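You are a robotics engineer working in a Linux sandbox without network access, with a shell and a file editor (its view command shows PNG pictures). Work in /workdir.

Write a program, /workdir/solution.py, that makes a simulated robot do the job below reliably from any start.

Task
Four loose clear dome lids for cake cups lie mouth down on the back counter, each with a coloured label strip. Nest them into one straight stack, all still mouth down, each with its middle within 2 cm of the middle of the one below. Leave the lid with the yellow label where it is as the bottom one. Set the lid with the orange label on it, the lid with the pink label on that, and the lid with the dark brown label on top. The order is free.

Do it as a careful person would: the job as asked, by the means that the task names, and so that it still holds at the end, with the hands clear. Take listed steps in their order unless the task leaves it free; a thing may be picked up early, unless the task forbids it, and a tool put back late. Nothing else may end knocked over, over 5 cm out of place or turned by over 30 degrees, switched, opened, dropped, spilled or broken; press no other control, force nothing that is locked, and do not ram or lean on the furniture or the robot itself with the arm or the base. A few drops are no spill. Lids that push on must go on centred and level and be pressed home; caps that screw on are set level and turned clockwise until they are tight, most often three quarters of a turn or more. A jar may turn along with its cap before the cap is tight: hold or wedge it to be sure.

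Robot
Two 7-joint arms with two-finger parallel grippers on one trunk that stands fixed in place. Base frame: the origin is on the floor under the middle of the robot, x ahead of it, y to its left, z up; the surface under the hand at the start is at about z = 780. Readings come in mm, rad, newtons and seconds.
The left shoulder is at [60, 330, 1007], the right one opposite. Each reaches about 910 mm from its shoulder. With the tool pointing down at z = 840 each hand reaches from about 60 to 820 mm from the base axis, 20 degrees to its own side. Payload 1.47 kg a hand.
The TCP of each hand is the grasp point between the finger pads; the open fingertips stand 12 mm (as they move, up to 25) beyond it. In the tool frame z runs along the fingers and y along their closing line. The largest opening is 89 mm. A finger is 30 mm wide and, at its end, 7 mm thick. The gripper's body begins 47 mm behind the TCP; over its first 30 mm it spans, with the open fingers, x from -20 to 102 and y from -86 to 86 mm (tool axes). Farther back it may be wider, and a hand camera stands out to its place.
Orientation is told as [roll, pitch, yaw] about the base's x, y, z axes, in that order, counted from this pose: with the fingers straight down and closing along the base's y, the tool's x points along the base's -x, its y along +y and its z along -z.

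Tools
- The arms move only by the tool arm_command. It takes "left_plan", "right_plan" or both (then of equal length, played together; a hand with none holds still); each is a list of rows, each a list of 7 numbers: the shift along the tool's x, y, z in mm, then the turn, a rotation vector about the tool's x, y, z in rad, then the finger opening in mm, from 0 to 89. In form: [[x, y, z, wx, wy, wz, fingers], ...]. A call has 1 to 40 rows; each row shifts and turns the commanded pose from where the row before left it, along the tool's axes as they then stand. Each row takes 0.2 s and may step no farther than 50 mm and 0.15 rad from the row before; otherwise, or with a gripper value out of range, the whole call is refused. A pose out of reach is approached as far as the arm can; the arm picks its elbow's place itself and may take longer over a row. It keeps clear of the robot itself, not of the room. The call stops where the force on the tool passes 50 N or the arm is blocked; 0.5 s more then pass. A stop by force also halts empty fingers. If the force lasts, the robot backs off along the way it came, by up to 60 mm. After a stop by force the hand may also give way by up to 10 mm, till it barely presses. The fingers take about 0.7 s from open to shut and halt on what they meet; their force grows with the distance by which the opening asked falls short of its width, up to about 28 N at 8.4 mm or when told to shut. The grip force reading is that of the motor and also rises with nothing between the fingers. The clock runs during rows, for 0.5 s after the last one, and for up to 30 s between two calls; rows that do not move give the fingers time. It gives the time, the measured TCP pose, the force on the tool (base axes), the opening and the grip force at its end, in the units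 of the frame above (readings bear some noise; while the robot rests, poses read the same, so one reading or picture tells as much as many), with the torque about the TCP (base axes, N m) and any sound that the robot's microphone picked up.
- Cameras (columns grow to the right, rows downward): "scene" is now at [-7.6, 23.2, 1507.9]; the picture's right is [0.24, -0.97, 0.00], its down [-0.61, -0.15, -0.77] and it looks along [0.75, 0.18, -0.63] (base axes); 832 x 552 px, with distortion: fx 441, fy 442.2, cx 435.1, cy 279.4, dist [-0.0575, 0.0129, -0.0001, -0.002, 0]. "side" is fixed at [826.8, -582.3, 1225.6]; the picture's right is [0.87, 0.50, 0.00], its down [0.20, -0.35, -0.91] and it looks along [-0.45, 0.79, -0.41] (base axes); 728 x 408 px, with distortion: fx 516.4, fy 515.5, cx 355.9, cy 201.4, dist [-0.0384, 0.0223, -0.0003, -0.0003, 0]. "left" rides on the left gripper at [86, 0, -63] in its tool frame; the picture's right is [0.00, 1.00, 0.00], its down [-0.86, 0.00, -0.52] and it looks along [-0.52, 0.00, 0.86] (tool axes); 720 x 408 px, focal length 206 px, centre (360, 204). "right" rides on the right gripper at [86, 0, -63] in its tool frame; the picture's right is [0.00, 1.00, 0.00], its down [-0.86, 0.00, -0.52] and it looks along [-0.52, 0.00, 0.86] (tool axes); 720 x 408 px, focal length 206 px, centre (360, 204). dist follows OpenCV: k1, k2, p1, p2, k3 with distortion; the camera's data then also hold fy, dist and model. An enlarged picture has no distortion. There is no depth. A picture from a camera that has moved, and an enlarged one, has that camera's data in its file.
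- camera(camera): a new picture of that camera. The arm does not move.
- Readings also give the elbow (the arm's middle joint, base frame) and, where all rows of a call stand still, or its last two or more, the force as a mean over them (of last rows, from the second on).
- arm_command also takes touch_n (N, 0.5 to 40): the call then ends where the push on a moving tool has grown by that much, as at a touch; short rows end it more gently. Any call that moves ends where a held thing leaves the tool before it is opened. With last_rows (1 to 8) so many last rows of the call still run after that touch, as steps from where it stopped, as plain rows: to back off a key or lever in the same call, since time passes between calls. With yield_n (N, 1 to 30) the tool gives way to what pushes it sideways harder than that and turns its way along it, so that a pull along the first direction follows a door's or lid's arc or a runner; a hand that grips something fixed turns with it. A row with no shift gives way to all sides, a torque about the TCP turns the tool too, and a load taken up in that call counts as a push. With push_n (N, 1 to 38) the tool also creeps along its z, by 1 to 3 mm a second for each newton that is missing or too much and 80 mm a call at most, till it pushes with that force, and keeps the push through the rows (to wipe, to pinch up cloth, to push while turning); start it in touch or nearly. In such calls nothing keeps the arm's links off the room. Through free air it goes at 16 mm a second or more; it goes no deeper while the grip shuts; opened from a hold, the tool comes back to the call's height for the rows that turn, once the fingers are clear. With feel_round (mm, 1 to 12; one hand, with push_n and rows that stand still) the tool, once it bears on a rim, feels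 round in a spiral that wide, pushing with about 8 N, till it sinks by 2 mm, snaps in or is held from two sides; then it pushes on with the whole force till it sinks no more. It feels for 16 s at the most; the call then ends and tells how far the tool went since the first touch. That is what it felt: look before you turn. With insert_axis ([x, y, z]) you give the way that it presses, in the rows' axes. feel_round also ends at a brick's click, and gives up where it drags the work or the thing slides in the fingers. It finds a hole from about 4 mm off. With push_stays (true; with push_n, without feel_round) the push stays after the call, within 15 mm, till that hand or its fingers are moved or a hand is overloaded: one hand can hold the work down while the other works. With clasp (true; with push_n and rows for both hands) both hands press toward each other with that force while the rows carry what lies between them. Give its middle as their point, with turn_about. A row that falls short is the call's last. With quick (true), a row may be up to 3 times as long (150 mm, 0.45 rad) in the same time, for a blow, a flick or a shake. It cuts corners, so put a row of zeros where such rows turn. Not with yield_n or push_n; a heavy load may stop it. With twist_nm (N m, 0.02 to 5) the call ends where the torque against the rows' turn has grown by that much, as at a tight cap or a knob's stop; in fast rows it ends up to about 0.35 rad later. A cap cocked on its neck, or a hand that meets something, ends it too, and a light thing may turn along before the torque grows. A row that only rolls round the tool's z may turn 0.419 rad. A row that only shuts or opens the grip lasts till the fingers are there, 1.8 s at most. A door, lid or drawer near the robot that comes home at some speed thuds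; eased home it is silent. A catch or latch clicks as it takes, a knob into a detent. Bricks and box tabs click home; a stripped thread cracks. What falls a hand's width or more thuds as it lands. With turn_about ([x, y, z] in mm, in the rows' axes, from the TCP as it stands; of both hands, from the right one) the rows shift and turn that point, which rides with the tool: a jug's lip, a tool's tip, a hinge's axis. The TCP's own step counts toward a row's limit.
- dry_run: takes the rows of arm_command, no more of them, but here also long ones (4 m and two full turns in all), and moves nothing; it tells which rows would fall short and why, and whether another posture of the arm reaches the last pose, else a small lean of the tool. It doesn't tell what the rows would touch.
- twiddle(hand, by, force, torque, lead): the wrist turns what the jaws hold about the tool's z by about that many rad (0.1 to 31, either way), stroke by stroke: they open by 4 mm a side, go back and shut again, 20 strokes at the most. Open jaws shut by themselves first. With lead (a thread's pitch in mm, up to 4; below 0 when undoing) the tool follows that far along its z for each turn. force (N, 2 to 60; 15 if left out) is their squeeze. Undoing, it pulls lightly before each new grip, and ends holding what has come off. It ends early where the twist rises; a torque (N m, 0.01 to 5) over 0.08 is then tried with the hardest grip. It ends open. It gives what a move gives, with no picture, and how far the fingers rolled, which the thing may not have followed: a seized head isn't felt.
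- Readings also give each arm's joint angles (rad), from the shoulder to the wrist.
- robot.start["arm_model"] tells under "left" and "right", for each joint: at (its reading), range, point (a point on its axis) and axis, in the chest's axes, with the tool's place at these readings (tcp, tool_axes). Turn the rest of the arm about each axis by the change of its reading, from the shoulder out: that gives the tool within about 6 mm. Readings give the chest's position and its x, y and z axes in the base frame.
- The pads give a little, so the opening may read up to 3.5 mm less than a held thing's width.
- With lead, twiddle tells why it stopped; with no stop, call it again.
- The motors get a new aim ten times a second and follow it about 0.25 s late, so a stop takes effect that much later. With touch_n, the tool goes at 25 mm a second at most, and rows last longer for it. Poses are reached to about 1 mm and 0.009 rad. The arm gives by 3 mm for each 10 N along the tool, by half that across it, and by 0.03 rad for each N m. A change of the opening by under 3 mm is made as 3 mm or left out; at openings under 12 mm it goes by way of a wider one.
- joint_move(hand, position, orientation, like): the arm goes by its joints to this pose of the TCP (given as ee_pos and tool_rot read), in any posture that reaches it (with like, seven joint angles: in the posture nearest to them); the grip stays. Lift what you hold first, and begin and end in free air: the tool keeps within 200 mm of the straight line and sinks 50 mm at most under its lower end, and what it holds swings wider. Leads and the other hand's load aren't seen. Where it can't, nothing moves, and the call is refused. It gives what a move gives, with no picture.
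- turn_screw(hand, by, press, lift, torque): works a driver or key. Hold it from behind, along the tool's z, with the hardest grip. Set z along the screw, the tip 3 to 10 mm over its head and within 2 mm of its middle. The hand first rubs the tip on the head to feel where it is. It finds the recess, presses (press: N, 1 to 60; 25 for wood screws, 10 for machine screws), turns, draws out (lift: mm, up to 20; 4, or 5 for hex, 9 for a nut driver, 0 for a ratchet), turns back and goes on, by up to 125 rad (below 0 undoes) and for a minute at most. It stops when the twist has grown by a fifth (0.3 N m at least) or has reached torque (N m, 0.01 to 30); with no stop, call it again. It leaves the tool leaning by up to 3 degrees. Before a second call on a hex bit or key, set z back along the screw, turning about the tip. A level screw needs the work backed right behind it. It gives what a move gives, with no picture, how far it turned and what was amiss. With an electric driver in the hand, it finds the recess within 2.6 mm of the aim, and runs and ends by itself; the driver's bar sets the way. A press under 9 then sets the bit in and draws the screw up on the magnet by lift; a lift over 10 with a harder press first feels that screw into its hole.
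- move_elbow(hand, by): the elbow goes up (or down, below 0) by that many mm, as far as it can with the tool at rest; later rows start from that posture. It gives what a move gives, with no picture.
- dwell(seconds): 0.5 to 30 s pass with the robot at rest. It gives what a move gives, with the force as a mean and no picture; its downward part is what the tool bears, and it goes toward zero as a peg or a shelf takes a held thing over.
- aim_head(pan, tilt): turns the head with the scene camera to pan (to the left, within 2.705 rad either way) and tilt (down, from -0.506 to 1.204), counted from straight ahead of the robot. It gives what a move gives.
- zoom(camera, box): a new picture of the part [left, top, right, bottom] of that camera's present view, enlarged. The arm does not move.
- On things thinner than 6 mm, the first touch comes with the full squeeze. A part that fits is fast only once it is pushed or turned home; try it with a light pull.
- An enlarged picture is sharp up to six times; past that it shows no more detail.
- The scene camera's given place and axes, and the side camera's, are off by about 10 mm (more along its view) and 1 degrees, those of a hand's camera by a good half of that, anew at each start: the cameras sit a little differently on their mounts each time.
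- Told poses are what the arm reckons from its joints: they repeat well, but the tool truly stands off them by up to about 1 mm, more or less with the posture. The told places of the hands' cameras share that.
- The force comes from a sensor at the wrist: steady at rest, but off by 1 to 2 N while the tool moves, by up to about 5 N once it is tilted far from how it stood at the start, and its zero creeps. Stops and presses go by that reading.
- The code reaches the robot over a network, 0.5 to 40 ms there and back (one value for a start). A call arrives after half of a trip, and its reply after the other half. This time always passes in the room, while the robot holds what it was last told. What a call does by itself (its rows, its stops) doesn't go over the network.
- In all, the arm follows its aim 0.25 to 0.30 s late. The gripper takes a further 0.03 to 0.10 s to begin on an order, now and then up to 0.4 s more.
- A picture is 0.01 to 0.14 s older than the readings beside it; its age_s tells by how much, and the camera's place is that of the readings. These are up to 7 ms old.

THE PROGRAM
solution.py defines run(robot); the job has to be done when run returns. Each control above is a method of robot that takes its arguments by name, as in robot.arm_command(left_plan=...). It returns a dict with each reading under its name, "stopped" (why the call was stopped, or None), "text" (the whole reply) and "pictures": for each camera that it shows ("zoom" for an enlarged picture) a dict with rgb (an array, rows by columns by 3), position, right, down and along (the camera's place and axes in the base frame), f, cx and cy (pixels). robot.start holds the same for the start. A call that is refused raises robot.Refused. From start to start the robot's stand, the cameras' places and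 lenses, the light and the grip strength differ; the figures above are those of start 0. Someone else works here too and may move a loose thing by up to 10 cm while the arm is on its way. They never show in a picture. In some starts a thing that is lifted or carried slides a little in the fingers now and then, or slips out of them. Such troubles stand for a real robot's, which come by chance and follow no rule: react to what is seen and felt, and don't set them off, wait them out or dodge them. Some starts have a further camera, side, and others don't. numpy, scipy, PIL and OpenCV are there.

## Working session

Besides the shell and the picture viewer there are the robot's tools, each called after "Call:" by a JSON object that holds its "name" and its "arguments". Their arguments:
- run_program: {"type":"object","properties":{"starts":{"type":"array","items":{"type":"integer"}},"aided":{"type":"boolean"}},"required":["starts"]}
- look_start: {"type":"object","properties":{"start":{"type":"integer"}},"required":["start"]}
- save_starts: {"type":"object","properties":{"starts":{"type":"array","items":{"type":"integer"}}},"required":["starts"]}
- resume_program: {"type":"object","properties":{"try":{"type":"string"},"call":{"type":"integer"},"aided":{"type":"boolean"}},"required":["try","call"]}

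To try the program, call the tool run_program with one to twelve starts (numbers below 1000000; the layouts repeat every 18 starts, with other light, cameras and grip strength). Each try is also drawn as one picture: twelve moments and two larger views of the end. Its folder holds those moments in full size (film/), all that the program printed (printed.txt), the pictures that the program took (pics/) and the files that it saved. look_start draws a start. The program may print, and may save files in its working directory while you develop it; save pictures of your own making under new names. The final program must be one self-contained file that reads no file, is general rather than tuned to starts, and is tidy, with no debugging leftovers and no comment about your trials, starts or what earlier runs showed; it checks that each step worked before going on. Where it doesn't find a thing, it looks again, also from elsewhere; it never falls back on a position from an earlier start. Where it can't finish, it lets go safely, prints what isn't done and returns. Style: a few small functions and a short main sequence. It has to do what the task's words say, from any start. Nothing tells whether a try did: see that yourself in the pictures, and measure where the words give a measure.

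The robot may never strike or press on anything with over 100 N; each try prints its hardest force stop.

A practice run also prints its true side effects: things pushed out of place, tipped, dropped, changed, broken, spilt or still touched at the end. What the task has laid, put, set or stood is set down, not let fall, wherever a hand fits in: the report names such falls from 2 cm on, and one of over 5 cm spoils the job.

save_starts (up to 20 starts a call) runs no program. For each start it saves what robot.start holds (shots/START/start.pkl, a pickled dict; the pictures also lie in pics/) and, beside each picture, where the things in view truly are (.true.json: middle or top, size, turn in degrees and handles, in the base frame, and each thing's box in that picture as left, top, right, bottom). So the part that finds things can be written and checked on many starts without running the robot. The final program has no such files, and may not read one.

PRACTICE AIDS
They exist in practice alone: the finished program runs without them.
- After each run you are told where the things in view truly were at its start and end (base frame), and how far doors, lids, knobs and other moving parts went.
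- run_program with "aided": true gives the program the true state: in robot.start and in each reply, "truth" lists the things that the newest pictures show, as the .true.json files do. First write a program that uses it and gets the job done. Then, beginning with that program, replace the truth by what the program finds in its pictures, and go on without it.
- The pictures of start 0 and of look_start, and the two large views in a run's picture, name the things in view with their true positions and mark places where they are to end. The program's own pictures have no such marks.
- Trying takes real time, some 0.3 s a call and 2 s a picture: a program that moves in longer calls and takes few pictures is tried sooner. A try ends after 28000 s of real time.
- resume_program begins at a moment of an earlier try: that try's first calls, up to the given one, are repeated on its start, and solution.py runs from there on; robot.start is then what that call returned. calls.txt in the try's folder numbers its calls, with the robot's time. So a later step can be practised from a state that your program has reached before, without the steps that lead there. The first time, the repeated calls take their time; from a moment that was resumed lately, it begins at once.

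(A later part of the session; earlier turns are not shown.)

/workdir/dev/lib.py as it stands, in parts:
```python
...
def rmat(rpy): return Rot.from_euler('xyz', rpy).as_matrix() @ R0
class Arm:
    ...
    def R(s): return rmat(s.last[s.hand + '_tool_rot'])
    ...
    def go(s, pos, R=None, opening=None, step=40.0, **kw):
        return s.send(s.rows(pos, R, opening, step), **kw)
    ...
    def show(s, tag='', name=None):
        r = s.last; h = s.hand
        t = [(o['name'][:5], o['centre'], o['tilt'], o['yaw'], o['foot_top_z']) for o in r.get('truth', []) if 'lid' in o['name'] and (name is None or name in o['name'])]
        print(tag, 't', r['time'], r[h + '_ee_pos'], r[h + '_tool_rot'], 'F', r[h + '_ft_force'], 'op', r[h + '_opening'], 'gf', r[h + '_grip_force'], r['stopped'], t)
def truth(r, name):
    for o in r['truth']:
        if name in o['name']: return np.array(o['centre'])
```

View /workdir/runs/005_start0/film.png

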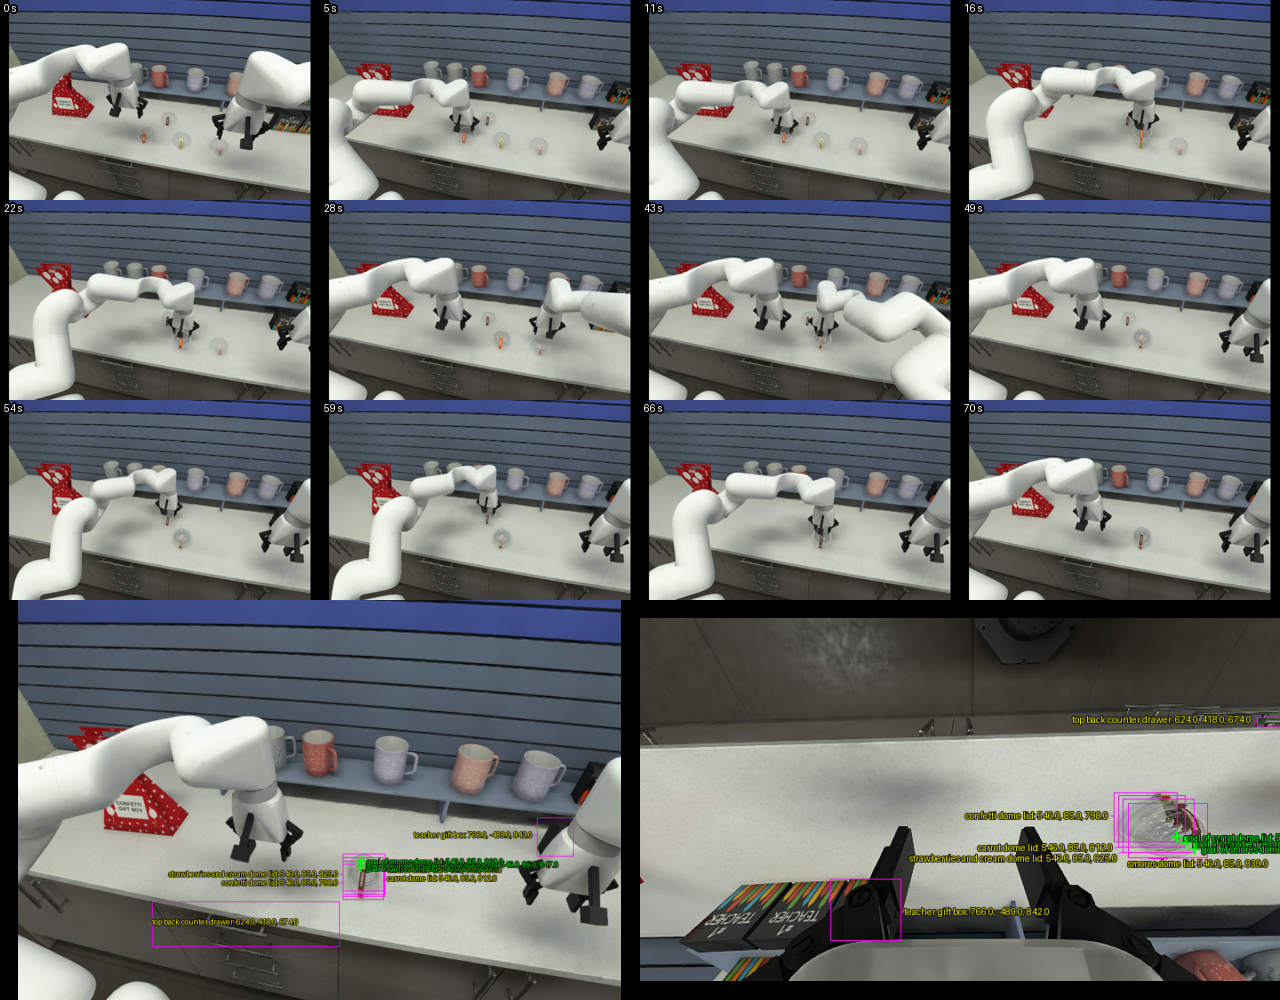

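```bash
cd /workdir; cat > dev/mont.py <<'EOF'
import sys, cv2, numpy as np
out, cols, w = sys.argv[1], int(sys.argv[2]), int(sys.argv[3])
ims = []
for f in sys.argv[4:]:
    im = cv2.imread(f); h = int(w * 408 / 720)
    s = min(w / im.shape[1], h / im.shape[0])
    im = cv2.resize(im, None, fx=s, fy=s, interpolation=cv2.INTER_AREA)
    c = np.zeros((h, w, 3), np.uint8); c[:im.shape[0], :im.shape[1]] = im[:h, :w]
    cv2.putText(c, '/'.join(f.split('/')[-3::2]), (3, 12), cv2.FONT_HERSHEY_SIMPLEX, 0.4, (255, 0, 255), 1)
    ims.append(c)
while len(ims) % cols: ims.append(np.zeros_like(ims[0]))
cv2.imwrite(out, np.vstack([np.hstack(ims[i:i + cols]) for i in range(0, len(ims), cols)]))
EOF
P=runs/005_start0/pics; python3 dev/mont.py /tmp/m.png 2 720 $P/014_left.png $P/018_left.png $P/038_right.png $P/065_left.png $P/020_zoom.png $P/071_zoom.png
python3 dev/mont.py /tmp/m2.png 3 520 $(for i in 1 2 3 4 5 6 7 8 9 10 11 12; do echo shots/$i/pics/000_scene.png; done)
```

```text
(no output)
```

View /tmp/m.png

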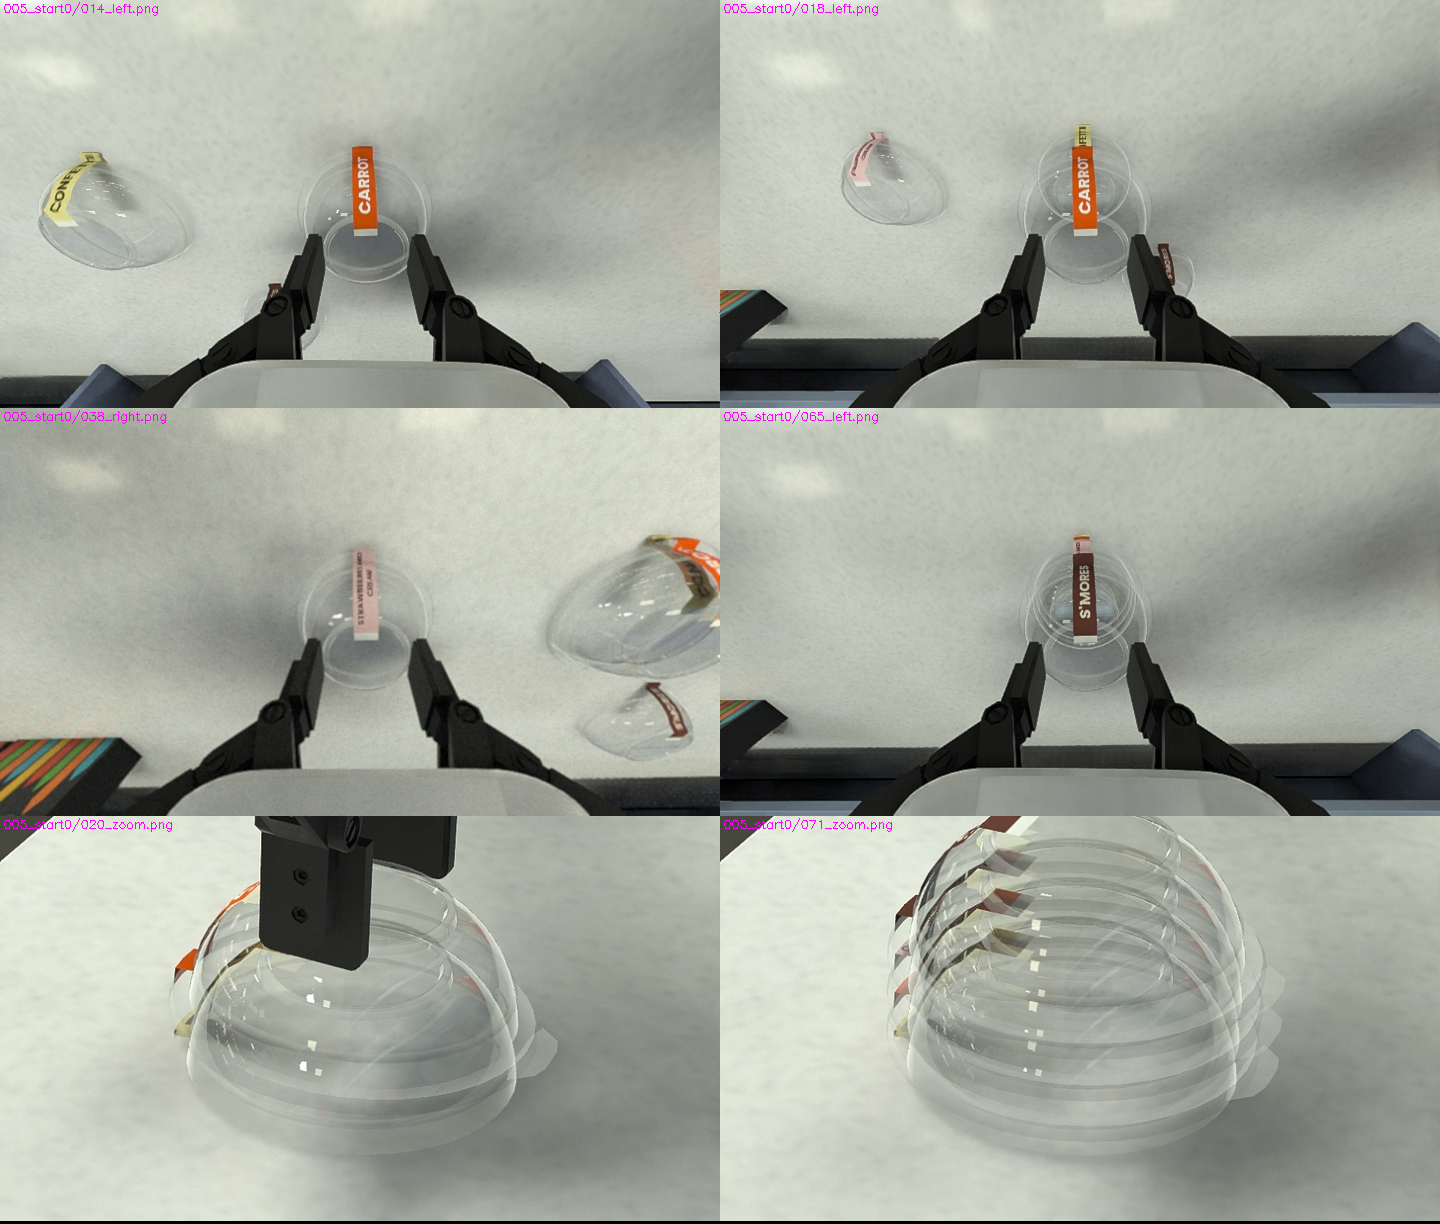

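View /tmp/m2.png

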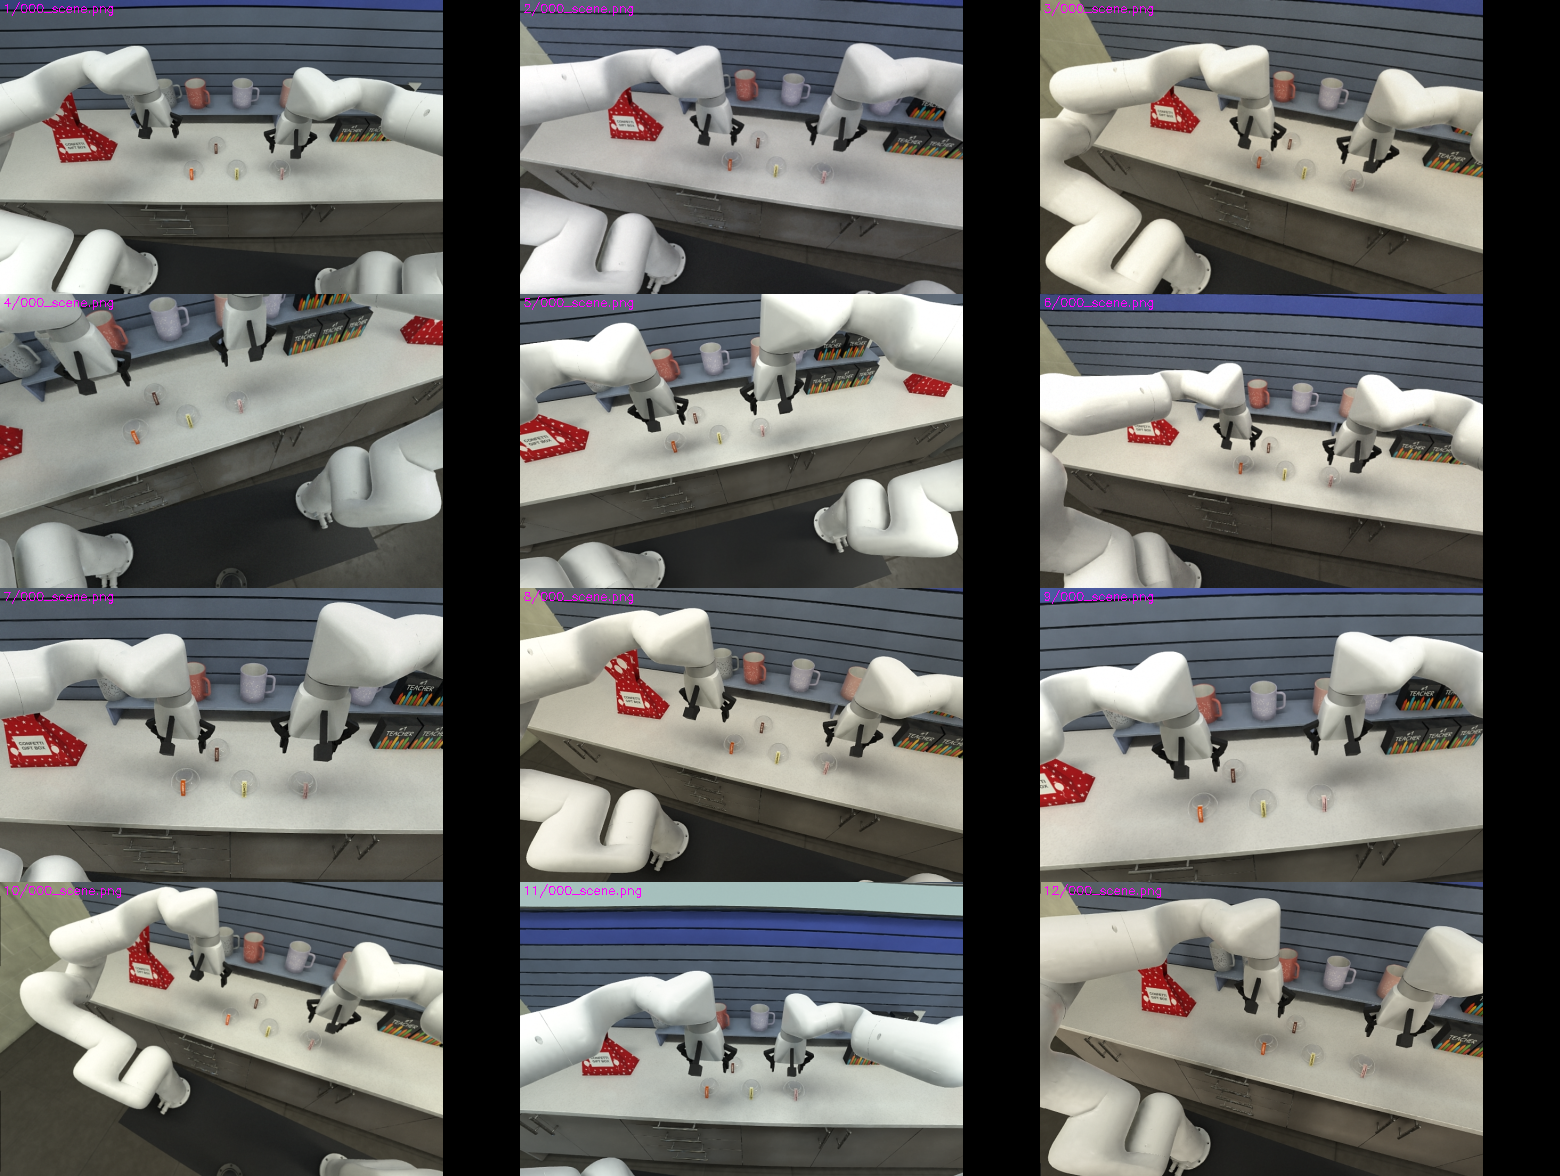

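```bash
cd /workdir; cat >> dev/lib.py <<'EOF'
def zoom_on(A, p, half):
    cam = A.pos + A.R @ [86, 0, -63]
    d = np.asarray(p, float) - cam
    v = np.array([[0, 1, 0], [-0.856, 0, -0.517], [-0.517, 0, 0.856]]) @ (A.R.T @ d)
    u, w = 360 + 206 * v[0] / v[2], 204 + 206 * v[1] / v[2]
    hh = float(np.clip(206 * half / v[2], 34, 200)); hw = hh * 720 / 408
    u = np.clip(u, hw, 720 - hw); w = np.clip(w, hh, 408 - hh)
    r = A.robot.zoom(camera=A.hand, box=[int(u - hw), int(w - hh), int(u + hw), int(w + hh)])
    return r
EOF
cat > dev/t4.py <<'EOF'
def run(robot):
    L = Arm(robot, 'left'); Rt = Arm(robot, 'right')
    Rt.go([377, -350, 1075], rmat([0,0,0]))
    data = []
    c = truth(robot.start, 'carrot')
    L.go([c[0], c[1], 950], rmat([0,0,0]), opening=80)
    def snap(A, c, name, half=60):
        A.last = robot.dwell(seconds=0.5)
        r = zoom_on(A, [c[0]-15, c[1], 805], half)
        data.append(dict(pic=r['pictures']['zoom'], pos=A.pos, R=A.R, op=A.last[A.hand+'_opening'], name=name, c=c, hand=A.hand))
    for (dx, dy, z, yaw, pitch) in [(0,0,950,0,0),(0,0,860,0,0),(60,0,860,0,0),(-50,0,860,0,0),(0,50,860,0,0),(0,-50,860,0,0),
                             (0,0,860,0.7,0),(0,0,860,-0.7,0),(0,0,860,-1.5,0),(0,60,850,-1.5,0),(-20,120,830,-1.5,0)]:
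        L.go([c[0]+dx, c[1]+dy, z], rmat([0,pitch,yaw])); L.show()
        snap(L, c, 'carrot')
    L.go([c[0]-20, c[1]+120, 900], rmat([0,0,-1.5]))
    L.go([c[0], c[1], 900], rmat([0,0,0]))
    for name in ('smores', 'confetti'):
        c = truth(robot.start, name)
        for (dx, dy, z, yaw) in [(0,0,860,0),(0,0,860,-0.7),(40,0,880,0)]:
            L.go([c[0]+dx, c[1]+dy, z], rmat([0,0,yaw])); snap(L, c, name)
    L.go([450, 300, 900], rmat([0,0,0]))
    L.go([450, 350, 1000], rmat([0,0,0]))
    for name in ('straw', 'confetti'):
        c = truth(robot.start, name)
        for (dx, dy, z, yaw) in [(0,0,950,0),(0,0,860,0),(0,0,860,0.7),(0,0,860,-0.4),(40,0,880,0)]:
            Rt.go([c[0]+dx, c[1]+dy, z], rmat([0,0,yaw]), opening=80); snap(Rt, c, name)
    pickle.dump(data, open('views.pkl', 'wb'))
EOF
cat dev/lib.py dev/t4.py > solution.py
```

```text
(no output)
```

Call:
{"name": "run_program", "arguments": {"starts": [0], "aided": true}}

```text
start 0: the program ran to its end; ended at 79 s after 87 calls; force stops 0; side effects: none; picture: runs/006_start0/film.png
truly, at the start (base frame, mm): carrot dome lid middle [538.0, 284.0, 798.0], turned -88.0 degrees; confetti dome lid middle [546.0, 84.0, 798.0], turned -88.0 degrees; strawberries and cream dome lid middle [553.0, -116.0, 798.0], turned -88.0 degrees; smores dome lid middle [692.0, 190.0, 798.0], turned -88.0 degrees; top back counter drawer middle [624.0, 418.0, 674.0], slid to 0.0 (shut 0.0, open 475.0)
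truly, at the end (base frame, mm): carrot dome lid middle [538.0, 284.0, 798.0], turned -88.0 degrees; confetti dome lid middle [546.0, 84.0, 798.0], turned -88.0 degrees; strawberries and cream dome lid middle [553.0, -116.0, 798.0], turned -88.0 degrees; smores dome lid middle [692.0, 190.0, 798.0], turned -88.0 degrees; dotted jumbo gift mug middle [904.0, 46.0, 948.0], turned -98.0 degrees; top back counter drawer middle [624.0, 418.0, 674.0], slid to 0.0 (shut 0.0, open 475.0); dotted jumbo gift mug middle [888.0, 286.0, 948.0], turned -123.0 degrees; dotted jumbo gift mug middle [923.0, -207.0, 948.0], turned -68.0 degrees
truly, parts that move: top back counter drawer slides from 0 (shut) to 475 (open) mm: 0 at the start, 0 to 0 on the way, 0 at the end; upper middle back counter drawer slides from 0 (shut) to 475 (open) mm: 0 at the start, 0 to 0 on the way, 0 at the end; lower middle back counter drawer slides from 0 (shut) to 475 (open) mm: 0 at the start, 0 to 0 on the way, 0 at the end; left gift cupboard door turns from 0 (shut) to 94 (open) degrees: 0 at the start, 0 to 0 on the way, 0 at the end
817.0]), ('confe', [546.0, 84.0, 798.0], 0, -88.0, [780.0, 817.0]), ('straw', [553.0, -116.0, 798.0], 0, -88.0, [780.0, 817.0]), ('smore', [692.0, 190.0, 798.0], 0, -88.0, [780.0, 817.0])]
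 t 12.6 [538.4, 334.0, 860.0] [0.002, 0.0, -0.002] F [0.3, 0.0, 0.0] op 80.1 gf 0.0 None [('carro', [538.0, 284.0, 798.0], 0, -88.0, [780.0, 817.0]), ('confe', [546.0, 84.0, 798.0], 0, -88.0, [780.0, 817.0]), ('straw', [553.0, -116.0, 798.0], 0, -88.0, [780.0, 817.0]), ('smore', [692.0, 190.0, 798.0], 0, -88.0, [780.0, 817.0])]
 t 14.8 [538.1, 233.4, 861.6] [-0.005, -0.002, -0.002] F [0.1, -0.1, 0.1] op 80.1 gf 0.1 None [('carro', [538.0, 284.0, 798.0], 0, -88.0, [780.0, 817.0]), ('confe', [546.0, 84.0, 798.0], 0, -88.0, [780.0, 817.0]), ('straw', [553.0, -116.0, 798.0], 0, -88.0, [780.0, 817.0]), ('smore', [692.0, 190.0, 798.0], 0, -88.0, [780.0, 817.0])]
 t 17.6 [538.5, 283.8, 860.4] [0.0, 0.0, 0.701] F [0.3, 0.1, -0.1] op 80.1 gf 0.0 None [('carro', [538.0, 284.0, 798.0], 0, -88.0, [780.0, 817.0]), ('confe', [546.0, 84.0, 798.0], 0, -88.0, [780.0, 817.0]), ('straw', [553.0, -116.0, 798.0], 0, -88.0, [780.0, 817.0]), ('smore', [692.0, 190.0, 798.0], 0, -88.0, [780.0, 817.0])]
 t 21.5 [538.1, 283.7, 859.6] [0.001, 0.0, -0.7] F [0.5, 0.0, 0.1] op 80.1 gf 0.1 None [('carro', [538.0, 284.0, 798.0], 0, -88.0, [780.0, 817.0]), ('confe', [546.0, 84.0, 798.0], 0, -88.0, [780.0, 817.0]), ('straw', [553.0, -116.0, 798.0], 0, -88.0, [780.0, 817.0]), ('smore', [692.0, 190.0, 798.0], 0, -88.0, [780.0, 817.0])]
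 t 23.6 [538.1, 284.6, 859.6] [-0.002, -0.002, -0.867] F [0.3, 0.6, 0.1] op 80.1 gf 0.1 None [('carro', [538.0, 284.0, 798.0], 0, -88.0, [780.0, 817.0]), ('confe', [546.0, 84.0, 798.0], 0, -88.0, [780.0, 817.0]), ('straw', [553.0, -116.0, 798.0], 0, -88.0, [780.0, 817.0]), ('smore', [692.0, 190.0, 798.0], 0, -88.0, [780.0, 817.0])]
 t 25.4 [538.1, 284.2, 859.8] [0.0, 0.0, -0.867] F [0.0, 0.0, 0.2] op 80.1 gf 0.1 None [('carro', [538.0, 284.0, 798.0], 0, -88.0, [780.0, 817.0]), ('confe', [546.0, 84.0, 798.0], 0, -88.0, [780.0, 817.0]), ('straw', [553.0, -116.0, 798.0], 0, -88.0, [780.0, 817.0]), ('smore', [692.0, 190.0, 798.0], 0, -88.0, [780.0, 817.0])]
 t 27.1 [538.1, 284.2, 859.8] [0.0, 0.0, -0.867] F [0.0, 0.1, 0.1] op 80.1 gf 0.0 None [('carro', [538.0, 284.0, 798.0], 0, -88.0, [780.0, 817.0]), ('confe', [546.0, 84.0, 798.0], 0, -88.0, [780.0, 817.0]), ('straw', [553.0, -116.0, 798.0], 0, -88.0, [780.0, 817.0]), ('smore', [692.0, 190.0, 798.0], 0, -88.0, [780.0, 817.0])]
```

```bash
cd /workdir; ls runs/006_start0/; python3 dev/mont.py /tmp/m.png 4 400 $(ls runs/006_start0/pics/*zoom.png)
```

```text
calls.txt
film
film.png
pics
printed.txt
solution.py
views.pkl
```

View /tmp/m.png

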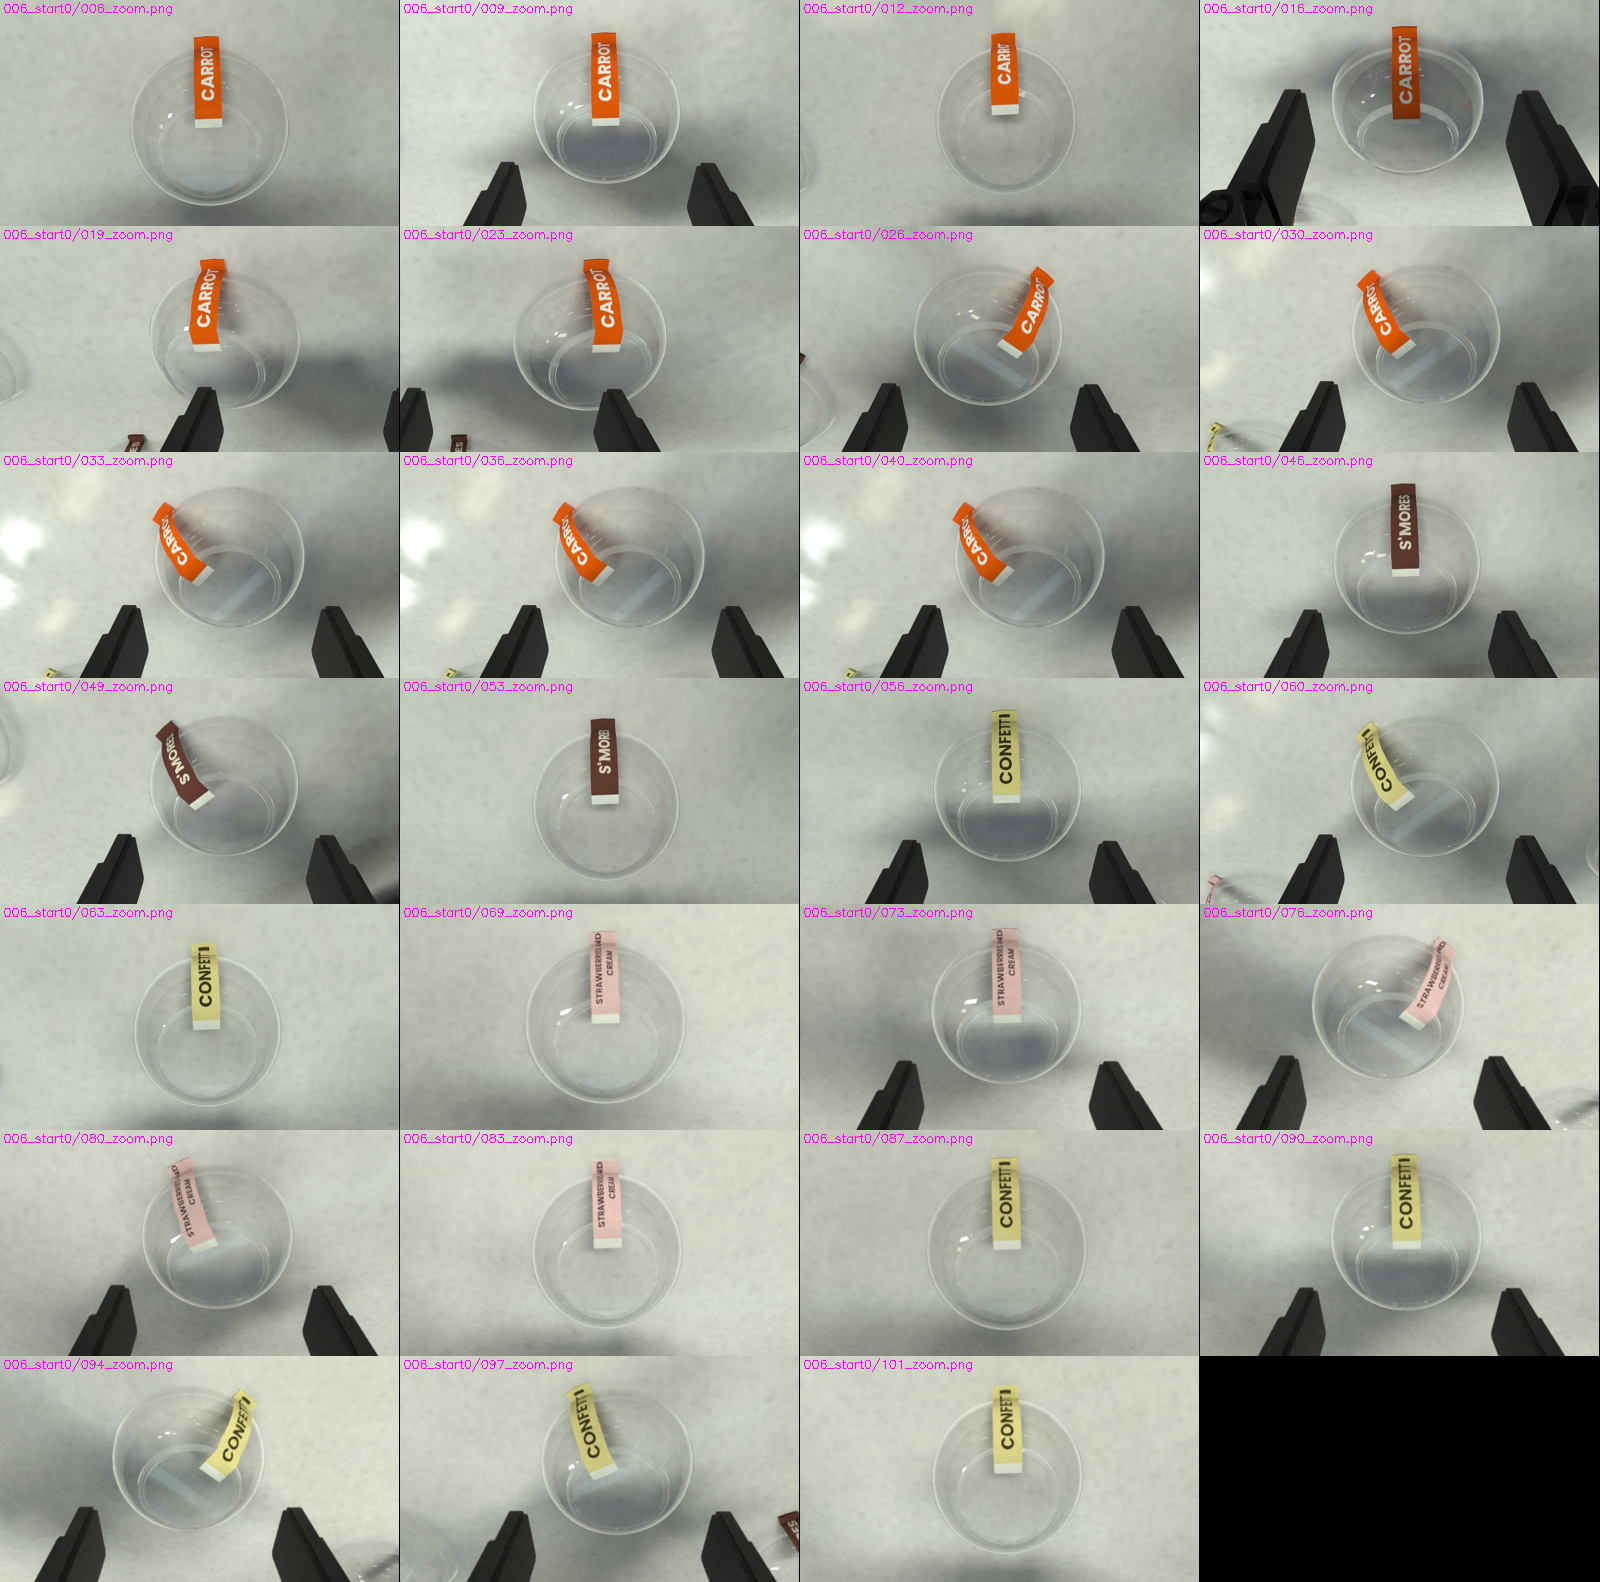

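```bash
cd /workdir; cat > dev/col.py <<'EOF'
import pickle, json, numpy as np, cv2
names = ['carrot', 'confetti', 'straw', 'smores']
res = {n: [] for n in names}
for i in range(18):
    s = pickle.load(open(f'shots/{i}/start.pkl', 'rb'))
    for c in ('scene', 'left', 'right'):
        rgb = s['pictures'][c]['rgb'].astype(np.float32)
        for o in json.load(open(f'shots/{i}/pics/000_{c}.true.json'))['things']:
            for n in names:
                if n in o['name']:
                    l, t, r, b = o['box']
                    p = cv2.GaussianBlur(rgb, (0, 0), 0.6)[max(t,0):b, max(l,0):r].reshape(-1, 3)
                    if len(p) < 1200: continue
                    w = np.median(p, 0)
                    if w.mean() < 90: continue
                    q = np.log((p + 8) / (w + 8))
                    a, bb, v = q[:, 0] - q[:, 1], q[:, 1] - q[:, 2], q[:, 0]
                    key = {'carrot': a, 'confetti': bb, 'straw': a, 'smores': a}[n]
                    idx = np.argsort(-key)[:len(p) // 40]
                    res[n].append([np.median(a[idx]), np.median(bb[idx]), np.median(v[idx]), *w])
for n in names:
    r = np.array(res[n]); print(n, len(r)); print(np.round(np.percentile(r, [0, 5, 50, 95, 100], axis=0), 2))
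data = pickle.load(open('runs/006_start0/views.pkl', 'rb'))
for d in data:
    p = cv2.GaussianBlur(d['pic']['rgb'].astype(np.float32), (0, 0), 1).reshape(-1, 3); w = np.median(p, 0)
    q = np.log((p + 8) / (w + 8)); a, bb, v = q[:, 0] - q[:, 1], q[:, 1] - q[:, 2], q[:, 0]
    key = bb if d['name'] == 'confetti' else a
    idx = np.argsort(-key)[:4000]
    print(d['name'], w.round(), *[np.round(np.percentile(x[idx], [5, 50, 95]), 2) for x in (a, bb, v)], 'bg', np.percentile(a, [1, 90]).round(2), np.percentile(bb, [1, 90]).round(2))
EOF
python3 dev/col.py
```

```text
carrot 54
[[ 4.7000e-01  2.3000e-01 -7.0000e-02  1.2509e+02  1.2591e+02  1.1822e+02]
 [ 5.0000e-01  2.5000e-01 -6.0000e-02  1.3433e+02  1.2990e+02  1.2509e+02]
 [ 5.8000e-01  4.0000e-01  6.0000e-02  1.5779e+02  1.5779e+02  1.4970e+02]
 [ 7.0000e-01  6.2000e-01  1.7000e-01  1.9472e+02  1.9492e+02  1.8434e+02]
 [ 7.2000e-01  7.3000e-01  2.2000e-01  2.0513e+02  2.0526e+02  1.9645e+02]]
confetti 54
[[ 4.0000e-02  3.7000e-01 -3.2000e-01  1.3626e+02  1.4124e+02  1.3672e+02]
 [ 5.0000e-02  3.8000e-01 -2.7000e-01  1.5773e+02  1.5903e+02  1.4737e+02]
 [ 5.0000e-02  4.2000e-01 -1.8000e-01  1.8534e+02  1.8608e+02  1.7377e+02]
 [ 6.0000e-02  4.5000e-01 -5.0000e-02  2.2152e+02  2.2442e+02  2.0973e+02]
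 [ 7.0000e-02  4.6000e-01  0.0000e+00  2.3425e+02  2.3642e+02  2.2346e+02]]
straw 54
[[ 1.6000e-01 -1.0000e-02 -4.2000e-01  1.3291e+02  1.3008e+02  1.2643e+02]
 [ 1.7000e-01 -0.0000e+00 -2.9000e-01  1.4083e+02  1.4226e+02  1.3636e+02]
 [ 1.8000e-01  1.0000e-02 -9.0000e-02  1.6436e+02  1.6789e+02  1.5761e+02]
 [ 2.2000e-01  1.0000e-02  9.0000e-02  2.0011e+02  1.9979e+02  1.8844e+02]
 [ 2.4000e-01  2.0000e-02  1.5000e-01  2.3572e+02  2.3727e+02  2.2717e+02]]
smores 46
[[ 1.0000e-01  4.0000e-02 -7.0000e-01  1.1901e+02  1.1517e+02  1.1205e+02]
 [ 1.6000e-01  7.0000e-02 -6.6000e-01  1.4388e+02  1.4477e+02  1.3838e+02]
 [ 2.4000e-01  1.0000e-01 -5.6000e-01  1.8160e+02  1.7838e+02  1.6745e+02]
 [ 3.3000e-01  1.4000e-01 -3.9000e-01  2.1043e+02  2.0728e+02  1.9832e+02]
 [ 3.4000e-01  1.4000e-01 -1.4000e-01  2.2918e+02  2.2231e+02  2.1438e+02]]
carrot [171. 174. 164.] [0.85 0.87 0.91] [1.17 1.76 2.07] [0.02 0.16 0.19] bg [-0.03  0.  ] [-0.03  0.01]
carrot [185. 188. 177.] [0.85 0.87 0.91] [1.16 1.84 2.1 ] [-0.01  0.15  0.18] bg [-0.03  0.  ] [-0.08  0.01]
carrot [173. 175. 163.] [0.8  0.85 0.89] [0.97 1.9  2.2 ] [0.06 0.17 0.2 ] bg [-0.03 -0.  ] [-0.02  0.01]
carrot [153. 155. 148.] [0.84 0.87 0.91] [1.09 1.27 1.82] [-0.25 -0.13  0.19] bg [-0.04 -0.  ] [-0.03  0.02]
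carrot [179. 181. 170.] [0.82 0.86 0.89] [1.13 1.69 2.06] [0.   0.17 0.19] bg [-0.04 -0.  ] [-0.04  0.01]
carrot [167. 171. 161.] [0.86 0.88 0.91] [1.2  1.87 2.18] [0.03 0.21 0.24] bg [-0.03  0.01] [-0.06  0.01]
carrot [167. 170. 160.] [0.74 0.87 0.91] [0.78 1.88 2.2 ] [0.09 0.19 0.24] bg [-0.04  0.  ] [-0.05  0.01]
carrot [170. 171. 162.] [0.69 0.86 0.88] [0.65 1.67 2.31] [0.06 0.22 0.27] bg [-0.05 -0.  ] [-0.05  0.02]
carrot [182. 182. 172.] [0.55 0.85 0.87] [0.39 1.52 2.25] [0.   0.18 0.24] bg [-0.06 -0.01] [-0.06  0.01]
carrot [179. 180. 169.] [0.55 0.85 0.88] [0.39 1.52 2.26] [-0.    0.18  0.23] bg [-0.06 -0.01] [-0.06  0.01]
carrot [172. 173. 163.] [0.55 0.85 0.88] [0.39 1.53 2.24] [0.   0.18 0.24] bg [-0.06 -0.01] [-0.05  0.01]
smores [178. 184. 173.] [0.44 0.46 0.48] [0.11 0.13 0.14] [-0.8  -0.66 -0.61] bg [-0.02  0.01] [-0.03  0.01]
smores [170. 175. 165.] [0.34 0.45 0.48] [0.1  0.12 0.14] [-0.68 -0.52 -0.48] bg [-0.02  0.01] [-0.03  0.02]
smores [177. 181. 170.] [0.42 0.47 0.48] [0.11 0.13 0.14] [-0.71 -0.59 -0.57] bg [-0.01  0.  ] [-0.01  0.01]
confetti [175. 180. 169.] [0.05 0.05 0.11] [0.37 0.39 0.63] [-1.12 -0.11  0.1 ] bg [-0.03  0.01] [-0.08  0.  ]
confetti [171. 177. 165.] [0.04 0.05 0.1 ] [0.35 0.36 0.59] [-0.9   0.13  0.19] bg [-0.04  0.01] [-0.05  0.01]
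confetti [194. 199. 187.] [0.04 0.05 0.1 ] [0.36 0.37 0.61] [-1.06  0.01  0.08] bg [-0.02  0.  ] [-0.02  0.01]
straw [191. 194. 182.] [0.17 0.18 0.23] [-0.02 -0.01  0.  ] [-0.39 -0.02  0.16] bg [-0.02  0.  ] [-0.02  0.01]
straw [176. 178. 167.] [0.17 0.18 0.22] [-0.02 -0.01  0.01] [-0.4  -0.02  0.19] bg [-0.04  0.  ] [-0.07  0.01]
straw [189. 192. 180.] [0.16 0.17 0.22] [-0.02 -0.01 -0.  ] [-0.29  0.09  0.22] bg [-0.04  0.  ] [-0.04  0.01]
straw [185. 187. 175.] [0.16 0.17 0.22] [-0.02 -0.01  0.  ] [-0.43 -0.04  0.12] bg [-0.04 -0.  ] [-0.05  0.01]
straw [206. 209. 195.] [0.17 0.17 0.23] [-0.03 -0.01 -0.01] [-0.41 -0.01  0.12] bg [-0.02  0.  ] [-0.02  0.01]
confetti [185. 189. 176.] [0.04 0.05 0.09] [0.36 0.38 0.56] [-0.93 -0.04  0.09] bg [-0.02  0.01] [-0.03  0.01]
confetti [185. 190. 176.] [0.04 0.05 0.09] [0.37 0.38 0.57] [-0.95 -0.11  0.12] bg [-0.03  0.01] [-0.07  0.  ]
confetti [189. 193. 180.] [0.04 0.05 0.09] [0.35 0.37 0.55] [-0.74  0.11  0.21] bg [-0.04  0.01] [-0.04  0.01]
confetti [183. 187. 174.] [0.04 0.05 0.09] [0.36 0.38 0.55] [-0.93 -0.05  0.1 ] bg [-0.03  0.01] [-0.07  0.  ]
confetti [202. 206. 192.] [0.04 0.05 0.09] [0.36 0.37 0.55] [-0.9  -0.01  0.1 ] bg [-0.01  0.01] [-0.02  0.01]
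```

```bash
cd /workdir; cat > dev/geom.py <<'EOF'
import pickle, numpy as np, cv2
from scipy import ndimage as ndi
from scipy.optimize import least_squares
from scipy.spatial.transform import Rotation as Rot
np.set_printoptions(suppress=True, precision=2, linewidth=200)
data = pickle.load(open('runs/006_start0/views.pkl', 'rb'))
def mask(rgb, name):
    p = cv2.GaussianBlur(rgb.astype(np.float32), (0, 0), 1); w = np.median(p.reshape(-1, 3), 0)
    q = np.log((p + 8) / (w + 8)); a, b = q[..., 0] - q[..., 1], q[..., 1] - q[..., 2]
    m = {'carrot': (a > 0.4) & (b > 0.25), 'confetti': (b > 0.18) & (a < 0.2), 'straw': (a > 0.085) & (b < 0.1), 'smores': (a > 0.2) & (b < 0.25)}[name]
    m = cv2.morphologyEx(m.astype(np.uint8), cv2.MORPH_CLOSE, np.ones((9, 9), np.uint8))
    lab, n = ndi.label(ndi.binary_fill_holes(m))
    return lab == 1 + np.argmax(np.bincount(lab.ravel())[1:])
for d in data:
    m = mask(d['pic']['rgb'], d['name']); d['sd'] = ndi.distance_transform_edt(~m) - ndi.distance_transform_edt(m); d['sd'] -= 0.5 * np.sign(d['sd'])
names = ['carrot', 'confetti', 'straw', 'smores']
prof0 = np.array([[19.5, 37], [28, 37], [35, 29], [41, 21], [45, 12], [48, 3], [54.5, 2]], float)
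def outline(prof, hw):
    t = np.linspace(0, len(prof) - 1, 4 * (len(prof) - 1) + 1)
    r, z = np.interp(t, range(len(prof)), prof[:, 0]), np.interp(t, range(len(prof)), prof[:, 1])
    pts = [np.c_[-r, np.full_like(r, s * hw), z] for s in (-1, 1)]
    pts += [np.array([[-r[i], y, z[i]] for y in np.linspace(-5, 5, 7)]) for i in (0, -1)]
    return np.vstack(pts)
def proj(d, P, cam):
    pic = d['pic']; M = np.array([pic['right'], pic['down'], pic['along']])
    M = Rot.from_rotvec(cam[3:] / 100).as_matrix() @ M
    v = (P - pic['position'] - d['R'] @ cam[:3]) @ M.T
    return np.c_[pic['cx'] + pic['f'] * v[:, 0] / v[:, 2], pic['cy'] + pic['f'] * v[:, 1] / v[:, 2]] - 0.5, v[:, 2] / pic['f']
def unpack(x): return prof0 + x[:14].reshape(7, 2), 7 + x[14], dict(left=x[15:21], right=x[21:27]), x[27:39].reshape(4, 3)
def pts(d, x):
    prof, hw, cams, lids = unpack(x); l = lids[names.index(d['name'])]
    P = outline(prof, hw) @ Rot.from_euler('z', 2.2 + l[2], degrees=True).as_matrix().T + [d['c'][0] + l[0], d['c'][1] + l[1], 780]
    return proj(d, P, cams[d['hand']])
def res(x):
    out = []
    for d in data:
        uv, s = pts(d, x); out.append(ndi.map_coordinates(d['sd'], uv.T[::-1], order=1, mode='nearest') * s)
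    out += [x[:14] * 0.1, x[[1, 3]] * 10, x[27:39] * 2, x[15:27] * 0.05]
    return np.concatenate(out)
x = least_squares(res, np.zeros(39), loss='soft_l1', f_scale=0.5, diff_step=None, x_scale=1.0).x
x = least_squares(res, x, loss='cauchy', f_scale=0.3).x
for u in unpack(x): print(u)
print('rms', np.median(abs(res(x))))
pickle.dump(unpack(x), open('dev/geom.pkl', 'wb'))
ims = []
for d in data[1:24:2]:
    im = d['pic']['rgb'][..., ::-1].copy(); uv, _ = pts(d, x)
    for u in uv: cv2.circle(im, tuple(np.round(u).astype(int)), 1, (255, 0, 0), -1)
    c = uv.mean(0).astype(int); im = np.pad(im, ((120, 120), (120, 120), (0, 0)))[c[1]:c[1] + 240, c[0]:c[0] + 240]; ims.append(im)
cv2.imwrite('/tmp/m.png', np.vstack([np.hstack(ims[:6]), np.hstack(ims[6:12])]))
EOF
time python3 dev/geom.py
```

```text
[[21.02 37.  ]
 [28.52 37.  ]
 [35.75 29.45]
 [42.92 21.73]
 [46.97 13.26]
 [49.96  2.15]
 [55.85  0.26]]
7.182816318461147
{'left': array([  7.08,  -2.4 , -10.32,  -0.27,   1.47,   0.35]), 'right': array([ 2.01, -4.82, -7.89, -0.67, -0.84,  0.82])}
[[ 0.73  0.03 -0.01]
 [-0.15  0.17  0.01]
 [-0.05  0.43  0.08]
 [ 0.1  -0.22  0.09]]
rms 0.13006310832874773
real	0m14.749s
user	0m19.152s
sys	0m0.463s
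```

View /tmp/m.png

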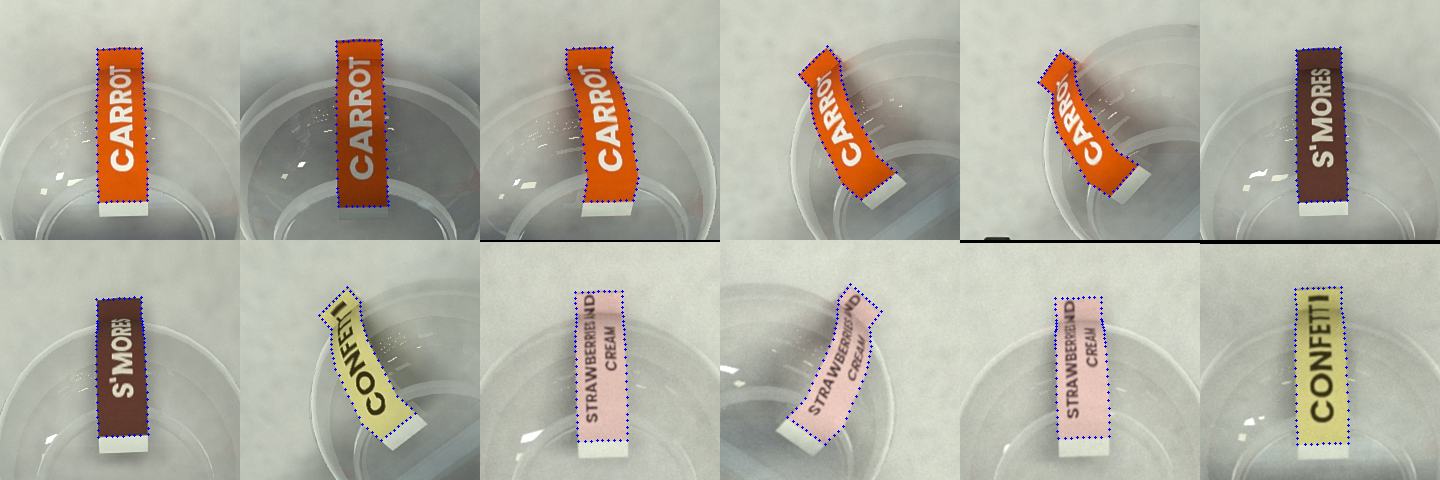

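```bash
cd /workdir; cat > dev/fing.py <<'EOF'
import pickle, numpy as np, cv2
from scipy.spatial.transform import Rotation as Rot
data = pickle.load(open('runs/006_start0/views.pkl', 'rb'))
prof, hw, cams, lids = pickle.load(open('dev/geom.pkl', 'rb'))
def tip(w):
    y = 35.465 - (89 - w) / 2
    return 12.5 + np.sqrt(55.0**2 - y * y) - 42.04
def proj(d, P, cam):
    pic = d['pic']; M = np.array([pic['right'], pic['down'], pic['along']])
    M = Rot.from_rotvec(cam[3:] / 100).as_matrix() @ M
    v = (P - pic['position'] - d['R'] @ cam[:3]) @ M.T
    return np.c_[pic['cx'] + pic['f'] * v[:, 0] / v[:, 2], pic['cy'] + pic['f'] * v[:, 1] / v[:, 2]] - 0.5
ims = []
for k in (3, 18):
    d = data[k]; w = d['op']; print(w, d['R'].T @ (d['pic']['position'] - d['pos']))
    for s in (-1, 1):
        T = np.array([[x, s * (w / 2 + y), tip(w) - z] for x, y, z in [(15, 0, 0), (15, 7, 0), (0, 0, 0), (-15, 0, 0), (15, 7, 10), (15, 7, 20), (15, 0, 10), (15, 0, 20)]])
        P = d['pos'] + T @ d['R'].T
        im = cv2.resize((255 * (d['pic']['rgb'][..., ::-1] / 255.) ** 0.6).astype(np.uint8), None, fx=3, fy=3, interpolation=cv2.INTER_CUBIC)
        for cam, col in ((cams[d['hand']], (0, 0, 255)), (np.zeros(6), (0, 255, 0))):
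            uv = proj(d, P, cam) * 3 + 1
            for u in uv: cv2.circle(im, tuple(np.round(u).astype(int)), 3, col, -1)
        c = uv[0].astype(int); ims.append(np.pad(im, ((100, 400), (190, 190), (0, 0)))[c[1]:c[1] + 450, c[0]:c[0] + 380])
cv2.imwrite('/tmp/m.png', np.hstack(ims))
EOF
python3 dev/fing.py
```

```text
80.1 [ 85.38981631   0.45257419 -63.14280993]
80.1 [ 85.17342948  -0.35348042 -63.36956652]
```

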